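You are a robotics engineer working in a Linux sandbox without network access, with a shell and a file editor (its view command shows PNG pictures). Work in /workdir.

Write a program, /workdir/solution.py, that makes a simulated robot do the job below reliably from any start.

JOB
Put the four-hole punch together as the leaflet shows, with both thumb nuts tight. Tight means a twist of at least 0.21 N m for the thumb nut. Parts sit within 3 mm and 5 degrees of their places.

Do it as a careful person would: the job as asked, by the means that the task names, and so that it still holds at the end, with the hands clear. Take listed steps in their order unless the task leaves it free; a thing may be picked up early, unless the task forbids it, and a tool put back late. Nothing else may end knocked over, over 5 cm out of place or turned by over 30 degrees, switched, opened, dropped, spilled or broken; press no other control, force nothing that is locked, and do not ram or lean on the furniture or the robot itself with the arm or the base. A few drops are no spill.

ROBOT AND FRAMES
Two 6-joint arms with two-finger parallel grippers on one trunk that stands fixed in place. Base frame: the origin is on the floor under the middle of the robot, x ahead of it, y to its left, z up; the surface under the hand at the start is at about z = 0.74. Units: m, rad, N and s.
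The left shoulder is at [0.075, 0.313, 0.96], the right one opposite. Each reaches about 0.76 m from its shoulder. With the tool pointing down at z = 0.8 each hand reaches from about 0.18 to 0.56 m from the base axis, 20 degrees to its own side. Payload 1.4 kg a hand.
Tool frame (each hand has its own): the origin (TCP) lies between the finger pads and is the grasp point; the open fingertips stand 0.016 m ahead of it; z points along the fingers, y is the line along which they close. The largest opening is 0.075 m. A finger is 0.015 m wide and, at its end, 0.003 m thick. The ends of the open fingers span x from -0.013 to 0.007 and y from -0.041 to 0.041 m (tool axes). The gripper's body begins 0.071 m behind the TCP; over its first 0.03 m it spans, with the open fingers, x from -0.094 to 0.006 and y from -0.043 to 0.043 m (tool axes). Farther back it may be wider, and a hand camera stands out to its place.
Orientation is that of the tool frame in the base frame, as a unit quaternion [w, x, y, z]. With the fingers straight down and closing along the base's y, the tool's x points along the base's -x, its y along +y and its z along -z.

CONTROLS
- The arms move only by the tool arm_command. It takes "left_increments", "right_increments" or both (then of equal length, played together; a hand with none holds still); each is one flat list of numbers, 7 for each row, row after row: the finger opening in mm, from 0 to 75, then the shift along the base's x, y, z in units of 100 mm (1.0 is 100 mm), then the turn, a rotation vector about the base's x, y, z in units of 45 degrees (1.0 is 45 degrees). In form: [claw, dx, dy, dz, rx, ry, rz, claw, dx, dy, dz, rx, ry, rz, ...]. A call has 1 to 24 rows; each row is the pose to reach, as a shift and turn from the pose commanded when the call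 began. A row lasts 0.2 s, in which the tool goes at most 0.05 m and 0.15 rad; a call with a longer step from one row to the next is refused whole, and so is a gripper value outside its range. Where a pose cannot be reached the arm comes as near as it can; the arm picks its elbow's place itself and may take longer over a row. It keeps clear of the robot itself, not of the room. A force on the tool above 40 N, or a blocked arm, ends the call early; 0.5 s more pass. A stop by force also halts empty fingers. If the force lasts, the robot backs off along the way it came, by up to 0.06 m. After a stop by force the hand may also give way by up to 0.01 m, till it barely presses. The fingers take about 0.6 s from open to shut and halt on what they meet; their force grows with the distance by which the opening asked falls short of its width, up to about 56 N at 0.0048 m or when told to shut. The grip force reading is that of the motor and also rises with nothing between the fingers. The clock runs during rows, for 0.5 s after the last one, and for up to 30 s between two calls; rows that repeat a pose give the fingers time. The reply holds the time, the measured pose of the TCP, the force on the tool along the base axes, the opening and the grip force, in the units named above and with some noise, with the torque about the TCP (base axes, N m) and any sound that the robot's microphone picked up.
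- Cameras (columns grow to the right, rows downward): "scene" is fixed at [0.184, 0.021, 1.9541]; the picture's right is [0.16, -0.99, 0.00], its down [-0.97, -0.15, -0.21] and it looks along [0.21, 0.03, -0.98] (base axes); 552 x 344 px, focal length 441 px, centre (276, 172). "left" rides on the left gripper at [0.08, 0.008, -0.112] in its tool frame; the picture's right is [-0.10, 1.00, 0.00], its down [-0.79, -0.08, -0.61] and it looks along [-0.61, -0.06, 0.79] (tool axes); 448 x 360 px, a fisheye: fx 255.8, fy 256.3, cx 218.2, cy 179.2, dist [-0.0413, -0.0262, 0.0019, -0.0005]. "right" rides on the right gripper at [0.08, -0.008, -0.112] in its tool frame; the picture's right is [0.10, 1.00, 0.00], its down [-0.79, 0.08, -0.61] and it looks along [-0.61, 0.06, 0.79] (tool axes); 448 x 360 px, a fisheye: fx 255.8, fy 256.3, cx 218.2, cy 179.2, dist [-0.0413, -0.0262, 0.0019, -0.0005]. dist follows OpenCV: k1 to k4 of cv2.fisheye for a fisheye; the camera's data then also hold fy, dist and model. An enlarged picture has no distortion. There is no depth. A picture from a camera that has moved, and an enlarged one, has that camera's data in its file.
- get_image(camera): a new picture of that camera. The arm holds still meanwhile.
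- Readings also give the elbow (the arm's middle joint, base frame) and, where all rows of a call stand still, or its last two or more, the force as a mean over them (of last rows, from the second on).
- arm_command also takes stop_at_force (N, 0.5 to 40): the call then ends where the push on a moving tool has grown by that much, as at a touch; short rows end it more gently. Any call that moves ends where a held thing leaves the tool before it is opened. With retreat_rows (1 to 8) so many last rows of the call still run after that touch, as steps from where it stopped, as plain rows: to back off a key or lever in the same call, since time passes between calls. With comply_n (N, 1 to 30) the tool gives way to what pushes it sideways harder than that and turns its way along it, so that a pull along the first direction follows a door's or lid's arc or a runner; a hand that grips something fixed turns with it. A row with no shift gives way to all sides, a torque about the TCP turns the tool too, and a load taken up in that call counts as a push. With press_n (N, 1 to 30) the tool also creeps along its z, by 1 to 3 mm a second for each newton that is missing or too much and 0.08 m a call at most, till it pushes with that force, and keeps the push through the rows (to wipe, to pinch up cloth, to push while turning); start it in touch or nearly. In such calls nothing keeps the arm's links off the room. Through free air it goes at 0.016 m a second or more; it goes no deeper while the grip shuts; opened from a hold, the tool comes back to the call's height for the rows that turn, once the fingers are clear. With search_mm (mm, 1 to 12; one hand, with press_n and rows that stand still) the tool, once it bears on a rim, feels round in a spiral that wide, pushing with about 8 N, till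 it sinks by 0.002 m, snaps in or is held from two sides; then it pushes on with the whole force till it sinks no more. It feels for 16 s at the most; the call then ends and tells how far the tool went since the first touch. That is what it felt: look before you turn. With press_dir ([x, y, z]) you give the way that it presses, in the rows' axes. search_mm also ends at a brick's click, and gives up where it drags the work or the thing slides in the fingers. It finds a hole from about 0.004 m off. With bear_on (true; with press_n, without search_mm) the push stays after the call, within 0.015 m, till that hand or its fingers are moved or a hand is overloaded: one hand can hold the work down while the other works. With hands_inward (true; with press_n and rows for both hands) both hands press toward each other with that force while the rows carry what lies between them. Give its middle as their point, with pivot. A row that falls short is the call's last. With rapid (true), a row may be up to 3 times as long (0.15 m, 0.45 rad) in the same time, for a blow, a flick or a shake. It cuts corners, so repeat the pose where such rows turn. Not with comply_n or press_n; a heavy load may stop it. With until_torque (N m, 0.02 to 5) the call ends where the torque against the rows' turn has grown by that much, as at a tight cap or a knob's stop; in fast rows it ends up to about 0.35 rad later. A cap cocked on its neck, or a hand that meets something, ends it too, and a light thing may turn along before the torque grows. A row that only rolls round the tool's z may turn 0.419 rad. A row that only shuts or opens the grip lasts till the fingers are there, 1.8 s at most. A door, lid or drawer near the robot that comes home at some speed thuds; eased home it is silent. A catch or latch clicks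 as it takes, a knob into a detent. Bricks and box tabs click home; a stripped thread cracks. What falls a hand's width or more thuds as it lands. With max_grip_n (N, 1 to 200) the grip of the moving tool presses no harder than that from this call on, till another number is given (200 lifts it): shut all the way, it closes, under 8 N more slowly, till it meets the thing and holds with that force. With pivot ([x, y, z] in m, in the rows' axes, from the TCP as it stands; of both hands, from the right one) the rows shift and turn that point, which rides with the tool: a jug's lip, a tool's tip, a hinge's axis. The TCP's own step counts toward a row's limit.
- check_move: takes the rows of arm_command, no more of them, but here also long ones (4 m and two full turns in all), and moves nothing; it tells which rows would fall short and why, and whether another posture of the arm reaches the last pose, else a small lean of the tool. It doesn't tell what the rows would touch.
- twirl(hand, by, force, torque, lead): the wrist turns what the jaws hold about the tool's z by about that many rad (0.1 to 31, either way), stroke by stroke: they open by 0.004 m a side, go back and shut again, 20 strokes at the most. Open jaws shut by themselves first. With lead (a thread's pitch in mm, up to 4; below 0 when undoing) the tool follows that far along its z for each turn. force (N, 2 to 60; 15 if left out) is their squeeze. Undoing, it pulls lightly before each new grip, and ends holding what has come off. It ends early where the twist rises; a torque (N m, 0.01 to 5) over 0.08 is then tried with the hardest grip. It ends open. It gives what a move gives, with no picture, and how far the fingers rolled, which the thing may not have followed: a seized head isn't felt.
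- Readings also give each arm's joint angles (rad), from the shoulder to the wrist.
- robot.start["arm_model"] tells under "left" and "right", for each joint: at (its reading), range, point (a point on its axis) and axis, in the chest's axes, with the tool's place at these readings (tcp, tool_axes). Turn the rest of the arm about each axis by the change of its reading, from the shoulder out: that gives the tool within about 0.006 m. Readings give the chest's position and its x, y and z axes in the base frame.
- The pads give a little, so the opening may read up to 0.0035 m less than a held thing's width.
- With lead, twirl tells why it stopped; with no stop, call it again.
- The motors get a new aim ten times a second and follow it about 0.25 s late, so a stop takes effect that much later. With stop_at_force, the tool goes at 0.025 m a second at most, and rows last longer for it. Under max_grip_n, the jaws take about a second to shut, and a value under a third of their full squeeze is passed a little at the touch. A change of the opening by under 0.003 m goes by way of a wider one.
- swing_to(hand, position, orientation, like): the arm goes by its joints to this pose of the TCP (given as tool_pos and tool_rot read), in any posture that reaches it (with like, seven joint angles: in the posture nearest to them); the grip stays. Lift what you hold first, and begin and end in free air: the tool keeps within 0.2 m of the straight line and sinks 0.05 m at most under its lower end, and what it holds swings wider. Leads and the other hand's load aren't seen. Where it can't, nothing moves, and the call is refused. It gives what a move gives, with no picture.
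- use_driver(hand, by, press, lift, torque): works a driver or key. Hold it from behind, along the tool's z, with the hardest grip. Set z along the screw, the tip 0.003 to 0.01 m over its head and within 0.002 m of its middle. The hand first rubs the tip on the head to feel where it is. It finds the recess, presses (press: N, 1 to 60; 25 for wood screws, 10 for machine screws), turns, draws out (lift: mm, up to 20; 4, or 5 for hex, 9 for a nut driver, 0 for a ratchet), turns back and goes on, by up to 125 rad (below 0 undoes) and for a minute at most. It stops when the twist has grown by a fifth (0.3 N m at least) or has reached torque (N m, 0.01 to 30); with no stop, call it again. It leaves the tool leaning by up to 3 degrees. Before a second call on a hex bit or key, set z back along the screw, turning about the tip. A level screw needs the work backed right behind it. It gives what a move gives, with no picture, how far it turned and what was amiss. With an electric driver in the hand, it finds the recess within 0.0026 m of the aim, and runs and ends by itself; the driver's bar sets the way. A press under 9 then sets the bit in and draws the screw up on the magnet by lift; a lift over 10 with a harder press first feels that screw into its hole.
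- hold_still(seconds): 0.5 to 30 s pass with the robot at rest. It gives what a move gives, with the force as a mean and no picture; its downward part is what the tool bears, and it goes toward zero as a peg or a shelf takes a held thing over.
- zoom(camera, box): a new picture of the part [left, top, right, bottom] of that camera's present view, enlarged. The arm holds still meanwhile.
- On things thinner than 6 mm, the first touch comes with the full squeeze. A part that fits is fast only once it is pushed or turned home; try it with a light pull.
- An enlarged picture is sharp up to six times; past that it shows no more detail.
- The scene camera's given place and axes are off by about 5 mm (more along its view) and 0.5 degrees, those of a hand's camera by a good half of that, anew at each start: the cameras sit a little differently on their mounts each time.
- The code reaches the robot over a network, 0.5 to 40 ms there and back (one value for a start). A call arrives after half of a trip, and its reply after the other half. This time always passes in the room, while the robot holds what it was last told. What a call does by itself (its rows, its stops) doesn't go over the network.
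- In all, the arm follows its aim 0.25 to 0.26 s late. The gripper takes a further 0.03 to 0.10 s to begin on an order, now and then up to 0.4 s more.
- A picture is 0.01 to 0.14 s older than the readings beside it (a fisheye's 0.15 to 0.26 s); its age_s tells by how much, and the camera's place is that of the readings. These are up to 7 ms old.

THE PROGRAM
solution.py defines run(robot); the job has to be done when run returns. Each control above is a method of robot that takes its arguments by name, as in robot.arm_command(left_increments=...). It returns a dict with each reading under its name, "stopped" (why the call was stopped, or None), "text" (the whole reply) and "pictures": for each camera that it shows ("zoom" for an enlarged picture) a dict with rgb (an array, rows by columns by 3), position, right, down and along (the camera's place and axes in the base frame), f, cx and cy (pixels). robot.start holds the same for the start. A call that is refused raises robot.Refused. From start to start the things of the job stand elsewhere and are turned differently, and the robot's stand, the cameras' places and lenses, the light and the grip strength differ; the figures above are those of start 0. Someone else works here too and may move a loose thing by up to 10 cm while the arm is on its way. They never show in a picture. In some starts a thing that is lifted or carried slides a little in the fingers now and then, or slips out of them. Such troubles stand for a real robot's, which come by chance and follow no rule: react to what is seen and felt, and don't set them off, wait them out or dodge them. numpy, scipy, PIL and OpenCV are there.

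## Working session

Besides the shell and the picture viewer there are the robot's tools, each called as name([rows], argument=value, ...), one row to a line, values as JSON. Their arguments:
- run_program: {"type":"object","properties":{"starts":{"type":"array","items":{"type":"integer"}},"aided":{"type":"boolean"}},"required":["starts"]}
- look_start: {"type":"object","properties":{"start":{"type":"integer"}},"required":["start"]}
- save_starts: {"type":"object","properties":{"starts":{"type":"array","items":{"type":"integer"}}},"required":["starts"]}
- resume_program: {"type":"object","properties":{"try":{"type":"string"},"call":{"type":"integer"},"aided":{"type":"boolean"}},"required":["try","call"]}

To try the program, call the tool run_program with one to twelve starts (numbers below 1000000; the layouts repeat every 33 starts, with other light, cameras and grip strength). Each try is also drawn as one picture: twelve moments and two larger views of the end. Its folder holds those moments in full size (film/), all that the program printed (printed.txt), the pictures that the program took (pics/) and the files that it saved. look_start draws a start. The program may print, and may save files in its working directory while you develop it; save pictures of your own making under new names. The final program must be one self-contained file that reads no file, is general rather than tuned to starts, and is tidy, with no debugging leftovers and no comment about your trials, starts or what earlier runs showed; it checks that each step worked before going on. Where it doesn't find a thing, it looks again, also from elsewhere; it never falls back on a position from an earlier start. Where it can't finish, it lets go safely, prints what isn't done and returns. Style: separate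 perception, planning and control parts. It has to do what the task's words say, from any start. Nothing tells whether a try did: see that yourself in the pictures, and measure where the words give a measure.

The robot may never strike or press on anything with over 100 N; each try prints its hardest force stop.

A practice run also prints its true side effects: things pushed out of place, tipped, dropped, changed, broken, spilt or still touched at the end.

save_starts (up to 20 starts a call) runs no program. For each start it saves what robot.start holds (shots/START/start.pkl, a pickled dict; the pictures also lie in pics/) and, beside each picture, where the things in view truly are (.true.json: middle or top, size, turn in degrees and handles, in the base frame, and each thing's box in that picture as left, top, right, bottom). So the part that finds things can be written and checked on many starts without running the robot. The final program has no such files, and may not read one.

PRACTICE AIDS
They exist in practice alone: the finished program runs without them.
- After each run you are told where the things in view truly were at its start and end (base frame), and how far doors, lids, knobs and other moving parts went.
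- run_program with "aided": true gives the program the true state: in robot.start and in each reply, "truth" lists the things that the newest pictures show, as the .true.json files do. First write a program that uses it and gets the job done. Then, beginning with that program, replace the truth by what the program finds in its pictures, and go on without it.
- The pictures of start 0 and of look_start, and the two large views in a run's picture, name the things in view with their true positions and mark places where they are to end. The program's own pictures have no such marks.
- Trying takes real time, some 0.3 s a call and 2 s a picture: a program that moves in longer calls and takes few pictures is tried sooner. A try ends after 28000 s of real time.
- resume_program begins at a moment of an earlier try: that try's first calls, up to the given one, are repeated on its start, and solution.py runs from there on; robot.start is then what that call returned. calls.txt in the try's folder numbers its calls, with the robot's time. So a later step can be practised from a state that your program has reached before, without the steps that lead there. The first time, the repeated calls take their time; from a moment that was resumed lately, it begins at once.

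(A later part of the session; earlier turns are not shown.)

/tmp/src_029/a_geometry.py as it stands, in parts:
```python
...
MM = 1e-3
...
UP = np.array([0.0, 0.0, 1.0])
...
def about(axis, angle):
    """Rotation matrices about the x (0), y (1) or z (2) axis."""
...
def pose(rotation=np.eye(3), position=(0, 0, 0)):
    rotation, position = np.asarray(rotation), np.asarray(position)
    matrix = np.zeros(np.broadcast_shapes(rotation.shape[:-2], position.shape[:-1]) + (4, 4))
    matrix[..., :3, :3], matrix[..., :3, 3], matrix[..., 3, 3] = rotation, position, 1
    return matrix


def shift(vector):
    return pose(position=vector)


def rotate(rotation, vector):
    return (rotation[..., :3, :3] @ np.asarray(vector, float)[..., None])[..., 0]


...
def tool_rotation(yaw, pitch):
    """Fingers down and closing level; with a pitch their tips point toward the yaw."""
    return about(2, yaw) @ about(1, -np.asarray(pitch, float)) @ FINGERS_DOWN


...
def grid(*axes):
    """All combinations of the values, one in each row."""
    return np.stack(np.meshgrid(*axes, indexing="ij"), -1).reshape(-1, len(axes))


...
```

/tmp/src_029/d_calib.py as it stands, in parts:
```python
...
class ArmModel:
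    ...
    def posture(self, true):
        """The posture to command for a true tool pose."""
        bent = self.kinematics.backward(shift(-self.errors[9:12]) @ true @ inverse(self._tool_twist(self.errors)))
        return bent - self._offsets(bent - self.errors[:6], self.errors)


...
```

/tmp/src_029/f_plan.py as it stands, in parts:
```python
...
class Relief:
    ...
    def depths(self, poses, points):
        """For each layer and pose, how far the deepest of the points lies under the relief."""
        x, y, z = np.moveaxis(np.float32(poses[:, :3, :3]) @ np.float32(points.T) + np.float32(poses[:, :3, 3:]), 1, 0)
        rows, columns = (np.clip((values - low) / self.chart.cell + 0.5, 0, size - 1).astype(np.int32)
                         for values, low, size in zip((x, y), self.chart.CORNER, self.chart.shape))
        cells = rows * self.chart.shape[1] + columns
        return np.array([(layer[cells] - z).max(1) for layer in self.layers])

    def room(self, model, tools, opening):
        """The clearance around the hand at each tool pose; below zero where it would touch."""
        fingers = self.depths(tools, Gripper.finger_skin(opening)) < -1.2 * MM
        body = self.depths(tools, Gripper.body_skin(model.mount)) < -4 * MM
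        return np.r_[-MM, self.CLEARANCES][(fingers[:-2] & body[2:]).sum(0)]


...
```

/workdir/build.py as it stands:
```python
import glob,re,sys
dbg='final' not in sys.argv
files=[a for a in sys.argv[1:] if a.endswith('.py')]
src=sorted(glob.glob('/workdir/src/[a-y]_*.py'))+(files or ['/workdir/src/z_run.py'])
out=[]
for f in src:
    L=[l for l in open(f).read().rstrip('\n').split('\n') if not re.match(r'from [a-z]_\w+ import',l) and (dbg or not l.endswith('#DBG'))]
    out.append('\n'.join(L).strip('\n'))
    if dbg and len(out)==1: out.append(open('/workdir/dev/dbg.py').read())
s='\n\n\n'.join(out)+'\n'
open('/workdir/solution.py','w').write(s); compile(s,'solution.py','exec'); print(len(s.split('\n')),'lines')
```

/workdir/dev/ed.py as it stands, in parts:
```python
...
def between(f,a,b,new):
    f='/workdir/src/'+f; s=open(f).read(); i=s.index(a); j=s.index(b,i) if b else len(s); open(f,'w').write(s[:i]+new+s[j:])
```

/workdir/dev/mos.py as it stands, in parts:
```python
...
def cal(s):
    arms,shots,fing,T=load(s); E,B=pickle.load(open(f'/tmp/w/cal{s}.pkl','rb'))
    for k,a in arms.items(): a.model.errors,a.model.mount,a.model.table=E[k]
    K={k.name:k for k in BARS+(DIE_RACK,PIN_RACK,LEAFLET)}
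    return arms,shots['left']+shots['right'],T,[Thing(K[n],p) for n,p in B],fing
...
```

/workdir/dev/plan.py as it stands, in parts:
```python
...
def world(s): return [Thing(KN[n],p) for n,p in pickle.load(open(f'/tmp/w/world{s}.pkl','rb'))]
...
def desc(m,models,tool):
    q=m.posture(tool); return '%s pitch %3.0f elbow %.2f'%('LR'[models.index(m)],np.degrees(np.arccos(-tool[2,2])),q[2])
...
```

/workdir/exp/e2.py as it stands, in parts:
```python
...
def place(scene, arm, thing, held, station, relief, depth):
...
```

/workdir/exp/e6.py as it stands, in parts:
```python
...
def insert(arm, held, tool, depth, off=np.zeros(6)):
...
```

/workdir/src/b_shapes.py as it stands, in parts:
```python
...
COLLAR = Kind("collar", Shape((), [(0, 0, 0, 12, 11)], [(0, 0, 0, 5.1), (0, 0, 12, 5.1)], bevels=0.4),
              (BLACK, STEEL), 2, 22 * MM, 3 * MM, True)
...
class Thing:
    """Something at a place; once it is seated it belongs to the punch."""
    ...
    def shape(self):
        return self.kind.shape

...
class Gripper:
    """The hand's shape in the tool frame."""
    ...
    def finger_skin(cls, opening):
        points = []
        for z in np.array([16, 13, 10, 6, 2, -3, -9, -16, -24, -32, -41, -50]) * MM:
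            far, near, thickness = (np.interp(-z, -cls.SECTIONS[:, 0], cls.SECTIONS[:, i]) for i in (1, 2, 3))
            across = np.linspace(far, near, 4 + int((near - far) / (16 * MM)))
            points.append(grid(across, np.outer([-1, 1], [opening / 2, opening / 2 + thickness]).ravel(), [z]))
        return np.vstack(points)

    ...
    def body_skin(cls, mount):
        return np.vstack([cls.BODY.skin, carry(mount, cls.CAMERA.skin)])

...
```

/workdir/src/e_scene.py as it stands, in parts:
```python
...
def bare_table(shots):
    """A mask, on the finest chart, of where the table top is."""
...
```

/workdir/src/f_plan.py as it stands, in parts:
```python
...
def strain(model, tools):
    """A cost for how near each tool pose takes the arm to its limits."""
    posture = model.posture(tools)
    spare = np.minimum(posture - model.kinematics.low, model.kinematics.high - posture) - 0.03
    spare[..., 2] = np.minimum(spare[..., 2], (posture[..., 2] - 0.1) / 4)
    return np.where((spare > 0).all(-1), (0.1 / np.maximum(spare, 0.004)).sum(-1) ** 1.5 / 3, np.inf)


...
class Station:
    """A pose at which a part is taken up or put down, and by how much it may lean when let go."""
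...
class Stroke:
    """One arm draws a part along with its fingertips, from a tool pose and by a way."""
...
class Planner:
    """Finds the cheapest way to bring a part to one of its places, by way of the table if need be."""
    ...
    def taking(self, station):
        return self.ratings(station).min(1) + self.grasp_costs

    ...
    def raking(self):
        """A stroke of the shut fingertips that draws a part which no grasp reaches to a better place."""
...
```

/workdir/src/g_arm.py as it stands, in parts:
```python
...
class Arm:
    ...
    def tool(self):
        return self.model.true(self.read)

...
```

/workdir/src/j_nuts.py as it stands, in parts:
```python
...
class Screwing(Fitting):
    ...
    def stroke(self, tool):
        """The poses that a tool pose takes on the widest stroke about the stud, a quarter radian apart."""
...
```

```bash
cd /workdir/dev && sed -n 1,94p ../src/a_geometry.py; cat dbg.py
```

```text
"""Assemble the four-hole punch as its leaflet shows.

The program has five parts: geometry (poses, the arms' kinematics and the shapes
of all things), perception, planning, control, and the job itself.  Poses are
4 x 4 matrices in the base frame; lengths are in metres.
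"""
import copy
import itertools
from dataclasses import dataclass, replace
from functools import cache, cached_property

import cv2
import numpy as np
from scipy import ndimage
from scipy.spatial.transform import Rotation

# =============================================================================
# Geometry
# =============================================================================

MM = 1e-3
TABLE = 0.74
UP = np.array([0.0, 0.0, 1.0])
FINGERS_DOWN = np.diag([-1.0, 1.0, -1.0])


def turn(vector):
    """Rotation matrices of rotation vectors."""
    vector = np.asarray(vector, float)
    matrices = Rotation.from_rotvec(vector.reshape(-1, 3)).as_matrix()
    return matrices.reshape(vector.shape[:-1] + (3, 3))


def turn_vector(matrix):
    """Rotation vectors of rotation matrices."""
    vectors = Rotation.from_matrix(matrix[..., :3, :3].reshape(-1, 3, 3)).as_rotvec()
    return vectors.reshape(matrix.shape[:-2] + (3,))


def about(axis, angle):
    """Rotation matrices about the x (0), y (1) or z (2) axis."""
    angle = np.asarray(angle, float)
    i, j = (axis + 1) % 3, (axis + 2) % 3
    matrix = np.zeros(angle.shape + (3, 3))
    matrix[..., axis, axis] = 1
    matrix[..., i, i] = matrix[..., j, j] = np.cos(angle)
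    matrix[..., j, i] = np.sin(angle)
    matrix[..., i, j] = -np.sin(angle)
    return matrix


def pose(rotation=np.eye(3), position=(0, 0, 0)):
    rotation, position = np.asarray(rotation), np.asarray(position)
    matrix = np.zeros(np.broadcast_shapes(rotation.shape[:-2], position.shape[:-1]) + (4, 4))
    matrix[..., :3, :3], matrix[..., :3, 3], matrix[..., 3, 3] = rotation, position, 1
    return matrix


def shift(vector):
    return pose(position=vector)


def rotate(rotation, vector):
    return (rotation[..., :3, :3] @ np.asarray(vector, float)[..., None])[..., 0]


def inverse(matrix):
    back = np.swapaxes(matrix[..., :3, :3], -1, -2)
    return pose(back, -rotate(back, matrix[..., :3, 3]))


def carry(matrix, points):
    """Points given in the frame of a pose, in the frame that the pose is given in."""
    return np.asarray(points) @ matrix[:3, :3].T + matrix[:3, 3]


def twisted(matrix, twist):
    """The pose turned about its own origin by twist[:3] and shifted by twist[3:]."""
    return pose(turn(twist[..., :3]) @ matrix[..., :3, :3], matrix[..., :3, 3] + twist[..., 3:])


def twist_between(start, end):
    rotation = end[..., :3, :3] @ np.swapaxes(start[..., :3, :3], -1, -2)
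    return np.concatenate([turn_vector(rotation), end[..., :3, 3] - start[..., :3, 3]], -1)


def raised(matrix, height):
    return shift(np.multiply.outer(height, UP)) @ matrix


def on_table(x, y, yaw):
    return pose(about(2, yaw), np.stack(np.broadcast_arrays(x, y, TABLE), -1))


import os, pickle, time
cv2.setNumThreads(1)
np.set_printoptions(precision=1, suppress=True, linewidth=200)
DBG = dict(n=0, robot=None, t=0.0, dir='.')
def log(*a):
    with open(DBG['dir'] + '/log.txt', 'a') as f: print('%5.0f %4.0f %4d' % (DBG['t'], time.process_time(), DBG.get('calls', 0)), *a, file=f)
def overlay(view, items=(), text=''):
    im = view.rgb.copy()
    edge = cv2.morphologyEx(view.masked.astype(np.uint8), cv2.MORPH_GRADIENT, np.ones((2, 2), np.uint8)) > 0
    im[edge] = (0, 160, 255)
    for k, t in enumerate(items):
        for u in Trace.of(view, t.shape, t.place, [o for o in items if o is not t]).pixels:
            cv2.circle(im, (int(u[0] * 8), int(u[1] * 8)), 5, [(255, 0, 255), (0, 255, 0), (0, 255, 255)][k % 3], -1, shift=3)
    cv2.putText(im, text, (3, 14), 0, 0.45, (255, 0, 0), 1)
    return im
def show(tag, views, items=(), text=''):
    DBG['n'] += 1
    os.makedirs(DBG['dir'] + '/dbg', exist_ok=True)
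    ims = [overlay(v, items, text) for v in views]; h = max(i.shape[0] for i in ims)
    cv2.imwrite(DBG['dir'] + '/dbg/%04d_%s.jpg' % (DBG['n'], tag), np.hstack([np.pad(i, ((0, h - i.shape[0]), (0, 0), (0, 0))) for i in ims])[:, :, ::-1], [cv2.IMWRITE_JPEG_QUALITY, 85])
    return DBG['n']
def dump(name, obj):
    os.makedirs(DBG['dir'] + '/dbg', exist_ok=True)
    pickle.dump(obj, open(DBG['dir'] + '/dbg/' + name + '.pkl', 'wb'))
class Spy:
    def __init__(s, robot): s.r = robot; s.start = robot.start; s.Refused = robot.Refused; s.truth = robot.start.get('truth'); DBG['calls'] = 0
    def __getattr__(s, k):
        def f(**kw):
            DBG['calls'] += 1
            r = getattr(s.r, k)(**kw); DBG['t'] = r.get('time', DBG['t']); s.truth = r.get('truth', s.truth); s.last = r
            extra = [l for l in r.get('text', '').split('\n') if k not in ('zoom', 'get_image') and not l.startswith(('left_', 'right_', 'time', 'chest')) and l.strip()]
            if extra: log('  reply', k, extra)
            return r
        return f

def KINDS(): return {k.name: k for k in BARS + SMALL_PARTS + (DIE_RACK, PIN_RACK, LEAFLET, TRUNK)}
TRUE_NAMES = {'base': 'punch base', 'paper bed': 'paper bed', 'handle bar': 'press bar', 'guide bar': 'guide bar', 'die': 'punch die', 'spring': 'return spring', 'pin': 'punch pin', 'collar': 'spacer collar', 'thumb nut': 'thumb nut'}
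def truth_near(thing):
    T = [t for t in (DBG['robot'].truth or []) if t['name'] == TRUE_NAMES.get(thing.kind.name)]
    if not T: return 'no truth'
    t = min(T, key=lambda t: np.linalg.norm(t['centre'] - thing.middle))
    return 'truth %s tilt %s yaw %s err %s' % (np.multiply(t['centre'], 1e3), t.get('tilt'), t.get('yaw'), (thing.middle - t['centre']) * 1e3)
def checkpoint(tag, scene, **extra):
    n = DBG['calls']; log('CHECKPOINT', tag, 'call', n)
    dump('ck_%s' % tag, dict(call=n, extra=extra, start=DBG['start'], bare=np.packbits(scene.bare), things=[(t.kind.name, t.place, t.seated) for t in scene.things],
         arms=[(a.model.errors, a.model.mount, a.model.table, a.aim, a.grip, a.goal, a.burden, a.trim, {k: v for k, v in a.reply.items() if k != 'pictures'}) for a in scene.arms]))
def begin(robot, resume=None):
    robot = DBG['robot'] = Spy(robot); DBG['start'] = robot.start
    if not resume: return robot, Scene([Arm(robot, s) for s in ('left', 'right')])
    D = pickle.load(open('/workdir/runs/%s/dbg/ck_%s.pkl' % resume, 'rb')); now = robot.start; DBG['start'] = robot.start = D['start']; DBG['calls'] = D['call']
    scene = Scene([Arm(robot, s) for s in ('left', 'right')])
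    for a, d in zip(scene.arms, D['arms']):
        a.model.errors, a.model.mount, a.model.table, a.aim, a.grip = d[:5]; a.reply = d[-1]; a.goal = a.model.true(a.aim)
        if len(d) > 6: a.goal, a.burden, a.trim = d[5:8]
    scene.things = [Thing(KINDS()[n], p, s) for n, p, s in D['things']]; scene.bare = np.unpackbits(D['bare']).reshape(Chart(.002).shape) > 0
    DBG['extra'] = D.get('extra')
    return robot, scene
def keep(tag, shots, **kw):
    dump('%s%04d' % (tag, DBG['n'] + 1), dict(shots=[(s.model.kinematics.shoulder[1] > 0, s.posture, s.opening, s.pictures) for s in shots], truth=DBG['robot'].truth, **kw))
def rel(arm, tool, held):
    place = tool @ held.place; t = twist_between(place, arm.tool @ held.place); R = place[:3, :3] if not held.kind.small else about(2, yaw_of(tool) + np.pi)
    return np.r_[t[:3] @ R, t[3:] @ R] * 1e3
def which_start(robot):
    T = robot.start.get('truth') or []; P = np.array([t['centre'] for t in T]); best = (9, -1)
    for s in range(20):
        import json; Q = json.load(open('/workdir/dev/starts.json'))[str(s)]
        d = np.median(np.linalg.norm(P[:, None] - np.array(Q), axis=2).min(1)); best = min(best, (d, s))
    return best[1]
def peak():
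    import resource; return resource.getrusage(resource.RUSAGE_SELF).ru_maxrss // 1024
```

```bash
cd /workdir/dev && python3 - <<'E'
from ed import *
between('f_plan.py','    def raking(self):','def setting_down','''    def raking(self):
        """A stroke of the shut fingertips that draws a part which no grasp reaches to a better place."""
        middle, corners, strokes = self.thing.middle, self.thing.corners, []
        top = corners[:, 2].max()
        pitches, rolls = np.radians(grid(np.arange(0, 71, 5), [-105, -90, -70, 0, 70, 90, 105])).T
        for yaw in np.radians(np.arange(0, 360, 10)):
            ahead, rotations = about(2, yaw)[:, 0], tool_rotation(yaw, pitches) @ about(2, rolls)
            fingers = rotate(rotations[:, None], Gripper.finger_skin(0))
            heights = max(top - 9 * MM, corners[:, 2].min() + 3.5 * MM) - fingers[..., 2].min(1)
            tips = np.where(fingers[..., 2] + heights[:, None] < top - 2 * MM, fingers @ ahead, np.inf).min(1)
            behind = ((corners - middle) @ ahead).max() + 7 * MM - tips
            tools = pose(rotations, middle * [1, 1, 0] + np.outer(behind, ahead) + np.outer(heights, UP))
            way, after = -47 * MM * ahead, Station(shift(-40 * MM * ahead) @ self.thing.place)
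            if self.relief.depths(after.place[None], self.kind.shape.skin)[0, 0] > 3 * MM:
                continue
            for model in self.models:
                costs = strain(model, tools) + strain(model, shift(way) @ tools) + pitches
                for part in (0, 0.5, 1) if np.isfinite(costs.min()) else ():
                    costs[self.relief.room(model, shift(part * way) @ tools, 0) < 2 * MM] = np.inf
                if np.isfinite(costs.min()):
                    cost = costs.min() + min(self.taking(after).min(), 60)
                    strokes.append(Stroke(model, tools[costs.argmin()], way, cost))
        return min(strokes, key=lambda stroke: stroke.cost, default=None)


''')
E
cat ed.py; cd .. ; python3 build.py; cd dev; cat > /tmp/rk.py <<'E'
import sys; sys.path.insert(0,'/workdir/dev')
from plan import *
np.set_printoptions(precision=3,suppress=True,linewidth=200)
s=17
arms,S,T,things,fing=cal(s); W=world(s); models=[a.model for a in arms.values()]; bare=bare_table(S)
t=[w for w in W if w.kind is COLLAR and w.middle[0]>.75][0]
for dy in (0,.03,.08):
    u=Thing(COLLAR,shift([0,dy,0])@t.place)
    P=Planner(models,u,[w for w in W if w.kind is not COLLAR],bare); t0=time.time(); k=P.raking()
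    print(dy,time.time()-t0, k and (k.cost,k.way,desc(k.model,models,k.tool),k.model.posture(k.tool),k.tool[:3,3]))
E
OMP_NUM_THREADS=1 python3 /tmp/rk.py
```

```text
def sub(f,a,b):
    f='/workdir/src/'+f; s=open(f).read(); assert s.count(a)==1,(f,s.count(a),a); open(f,'w').write(s.replace(a,b))
def between(f,a,b,new):
    f='/workdir/src/'+f; s=open(f).read(); i=s.index(a); j=s.index(b,i) if b else len(s); open(f,'w').write(s[:i]+new+s[j:])
2844 lines
0 0.29827237129211426 None
0.03 0.2936246395111084 None
0.08 0.21307682991027832 None
```

```bash
cd /workdir/dev && cat >> /tmp/rk.py <<'E'
middle, corners = u.middle, u.corners; top = corners[:, 2].max(); m=models[0]
pitches, rolls = np.radians(grid(np.arange(50, 71, 5), [-90,-70, 70,90])).T
yaw=np.radians(10)
ahead, rotations = about(2, yaw)[:, 0], tool_rotation(yaw, pitches) @ about(2, rolls)
fingers = rotate(rotations[:, None], Gripper.finger_skin(0))
heights = max(top - 9 * MM, corners[:, 2].min() + 3.5 * MM) - fingers[..., 2].min(1)
tips = np.where(fingers[..., 2] + heights[:, None] < top - 2 * MM, fingers @ ahead, np.inf).min(1)
behind = ((corners - middle) @ ahead).max() + 7 * MM - tips
tools = pose(rotations, middle * [1, 1, 0] + np.outer(behind, ahead) + np.outer(heights, UP))
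print(P.relief.depths(shift(-.04*ahead)[None]@u.place, COLLAR.shape.skin)[0])
for p,ro,tl,st,r,f,b in zip(pitches,rolls,tools,strain(m,tools),P.relief.room(m,tools,0),P.relief.depths(tools,Gripper.finger_skin(0)).T,P.relief.depths(tools,Gripper.body_skin(m.mount)).T): print(round(np.degrees(p)),round(ro,1),tl[:3,3],m.posture(tl),round(st,1),r,(f[:3]*1e3).round(),(b[2:5]*1e3).round())
E
OMP_NUM_THREADS=1 python3 /tmp/rk.py
```

```text
0 0.37194204330444336 None
0.03 0.3905501365661621 None
0.08 0.23228168487548828 None
[0.]
50 -1.6 [0.8   0.429 0.756] [ 0.244  1.658 -0.002  0.327 -0.038  1.545] inf 0.01 [-3. -3. -3.] [-19. -19. -19.]
50 -1.2 [0.801 0.429 0.757] [ 0.239  1.631 -0.002  0.354 -0.034  1.199] inf 0.01 [-3. -3. -3.] [-21. -21. -21.]
50 1.2 [0.801 0.429 0.757] [ 0.102  1.628 -0.002  0.355  0.079 -1.156] inf 0.01 [-3. -3. -3.] [-21. -21. -21.]
50 1.6 [0.8   0.429 0.756] [ 0.095  1.654 -0.002  0.328  0.084 -1.501] inf 0.01 [-3. -3. -3.] [-19. -19. -19.]
55 -1.6 [0.803 0.429 0.755] [ 0.245  1.692 -0.003  0.205 -0.042  1.549] inf 0.01 [-3. -3. -3.] [-11. -11. -11.]
55 -1.2 [0.804 0.429 0.756] [ 0.24   1.663 -0.003  0.235 -0.038  1.203] inf 0.01 [-3. -3. -3.] [-13. -13. -13.]
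55 1.2 [0.804 0.429 0.756] [ 0.101  1.66  -0.003  0.236  0.084 -1.161] inf 0.01 [-3. -3. -3.] [-13. -13. -13.]
55 1.6 [0.803 0.429 0.755] [ 0.095  1.688 -0.003  0.206  0.089 -1.506] inf 0.01 [-3. -3. -3.] [-11. -11. -11.]
60 -1.6 [0.802 0.429 0.754] [ 0.246  1.73  -0.003  0.08  -0.046  1.554] inf -0.001 [-3. -3. -3.] [-4. -4. -4.]
60 -1.2 [0.803 0.429 0.755] [ 0.241  1.699 -0.003  0.112 -0.041  1.207] inf 0.01 [-3. -3. -3.] [-6. -6. -6.]
60 1.2 [0.803 0.429 0.755] [ 0.1    1.695 -0.003  0.113  0.088 -1.166] inf 0.01 [-3. -3. -3.] [-6. -6. -6.]
60 1.6 [0.802 0.429 0.754] [ 0.094  1.726 -0.003  0.081  0.094 -1.512] inf -0.001 [-3. -3. -3.] [-4. -4. -4.]
65 -1.6 [0.813 0.431 0.752] [ 0.245  1.766 -0.003 -0.044 -0.049  1.56 ] inf -0.001 [-3. -3. -3.] [4. 4. 4.]
65 -1.2 [0.813 0.431 0.754] [ 0.24   1.734 -0.003 -0.011 -0.044  1.212] inf -0.001 [-3. -3. -3.] [2. 2. 2.]
65 1.2 [0.813 0.431 0.754] [ 0.1    1.73  -0.003 -0.009  0.091 -1.172] inf -0.001 [-3. -3. -3.] [2. 2. 2.]
65 1.6 [0.813 0.431 0.752] [ 0.094  1.762 -0.003 -0.042  0.096 -1.518] inf -0.001 [-3. -3. -3.] [4. 4. 4.]
70 -1.6 [0.856 0.439 0.751] [ 0.241  1.789 -0.003 -0.155 -0.047  1.567] inf -0.001 [-3. -3. -3.] [12. 12. 12.]
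70 -1.2 [0.856 0.439 0.753] [ 0.237  1.758 -0.003 -0.123 -0.043  1.219] inf -0.001 [-3. -3. -3.] [9. 9. 9.]
70 1.2 [0.856 0.439 0.753] [ 0.104  1.755 -0.003 -0.121  0.09  -1.179] inf -0.001 [-3. -3. -3.] [9. 9. 9.]
70 1.6 [0.856 0.439 0.751] [ 0.099  1.785 -0.003 -0.153  0.095 -1.526] inf -0.001 [-3. -3. -3.] [12. 12. 12.]
```

```bash
cd /workdir/dev && python3 - <<'E'
from ed import *
between('f_plan.py','    def raking(self):','def setting_down','''    def rakes(self, yaw):
        """Tool poses from which the shut fingertips draw the part away from a yaw, and a cost for each.

        The tips either reach behind the part, or dip into its top.
        """
        middle, corners, ahead = self.thing.middle, self.thing.corners, about(2, yaw)[:, 0]
        pitches, rolls = np.radians(grid(np.arange(0, 61, 5), [-90, -70, -45, 0, 45, 70, 90])).T
        rotations = tool_rotation(yaw, pitches) @ about(2, rolls)
        fingers = rotate(rotations[:, None], Gripper.finger_skin(0))
        tips = fingers[np.arange(len(fingers)), fingers[..., 2].argmin(1)]
        top = np.r_[middle[:2], corners[:, 2].max()]
        sunk = min(9 * MM, np.ptp(corners[:, 2]) - 3.5 * MM)
        beyond = ((corners - middle) @ ahead).max() + 5 * MM + sunk * np.tan(pitches)
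        points = np.vstack([top - sunk * UP + np.outer(beyond, ahead) - tips, top - 3 * MM * UP + 2 * MM * ahead - tips])
        return pose(np.concatenate([rotations] * 2), points), np.r_[pitches, pitches + 8]

    def raking(self):
        """A stroke that draws a part which no grasp reaches to a better place."""
        strokes = []
        for yaw, model in itertools.product(np.radians(np.arange(0, 360, 10)), self.models):
            way = -45 * MM * about(2, yaw)[:, 0]
            after = Station(shift(way) @ self.thing.place)
            tools, costs = self.rakes(yaw)
            costs = costs + strain(model, tools) + strain(model, shift(way) @ tools)
            if np.isinf(costs.min()) or self.relief.depths(after.place[None], self.kind.shape.skin)[0, 0] > 3 * MM:
                continue
            for part in (0, 0.5, 1):
                costs[self.relief.room(model, shift(part * way) @ tools, 0) < 2 * MM] = np.inf
            if np.isfinite(costs.min()):
                strokes.append(Stroke(model, tools[costs.argmin()], way, costs.min() + min(self.taking(after).min(), 60)))
        return min(strokes, key=lambda stroke: stroke.cost, default=None)


''')
E
cd .. ; python3 build.py; cd dev; sed -i '/^middle, corners = u.middle/,$d' /tmp/rk.py; sed -i 's/for dy in (0,.03,.08):/for dx,dy in ((0,0),(0,.03),(0,.08),(-.018,0),(.01,0.03),(.02,0.03)):/; s/shift(\[0,dy,0\])/shift([dx,dy,0])/' /tmp/rk.py; OMP_NUM_THREADS=1 python3 /tmp/rk.py
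```

```text
2852 lines
0 0.5605254173278809 (np.float64(11.589801264580249), array([-0.044, -0.008, -0.   ]), 'L pitch  60 elbow 0.68', array([ 0.115,  1.366,  0.681, -0.239,  0.067,  1.27 ]), array([0.774, 0.349, 0.761]))
0.03 0.5684871673583984 (np.float64(10.997601714743906), array([-0.044,  0.008, -0.   ]), 'L pitch  60 elbow 0.16', array([ 0.078,  1.617,  0.163,  0.038, -0.194, -1.331]), array([0.802, 0.368, 0.755]))
0.08 0.5531337261199951 (np.float64(16.92694400249833), array([-0.039,  0.023, -0.   ]), 'L pitch  60 elbow 0.28', array([ 0.265,  1.531,  0.284,  0.151, -0.638, -1.668]), array([0.773, 0.427, 0.761]))
0 0.5889971256256104 (np.float64(3.3037135553265564), array([-0.045, -0.   , -0.   ]), 'L pitch  55 elbow 0.39', array([ 0.14 ,  1.504,  0.394, -0.   , -0.1  ,  1.509]), array([0.782, 0.339, 0.755]))
0.03 0.5075452327728271 (np.float64(69.87996730041205), array([-0.044,  0.008, -0.   ]), 'L pitch  60 elbow 0.56', array([ 0.089,  1.418,  0.558, -0.156, -0.204, -1.337]), array([0.784, 0.373, 0.761]))
0.03 0.48654818534851074 (np.float64(70.1851669833228), array([-0.045, -0.   , -0.   ]), 'L pitch  60 elbow 0.44', array([ 0.058,  1.506,  0.438, -0.141, -0.027, -1.581]), array([0.793, 0.383, 0.759]))
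```

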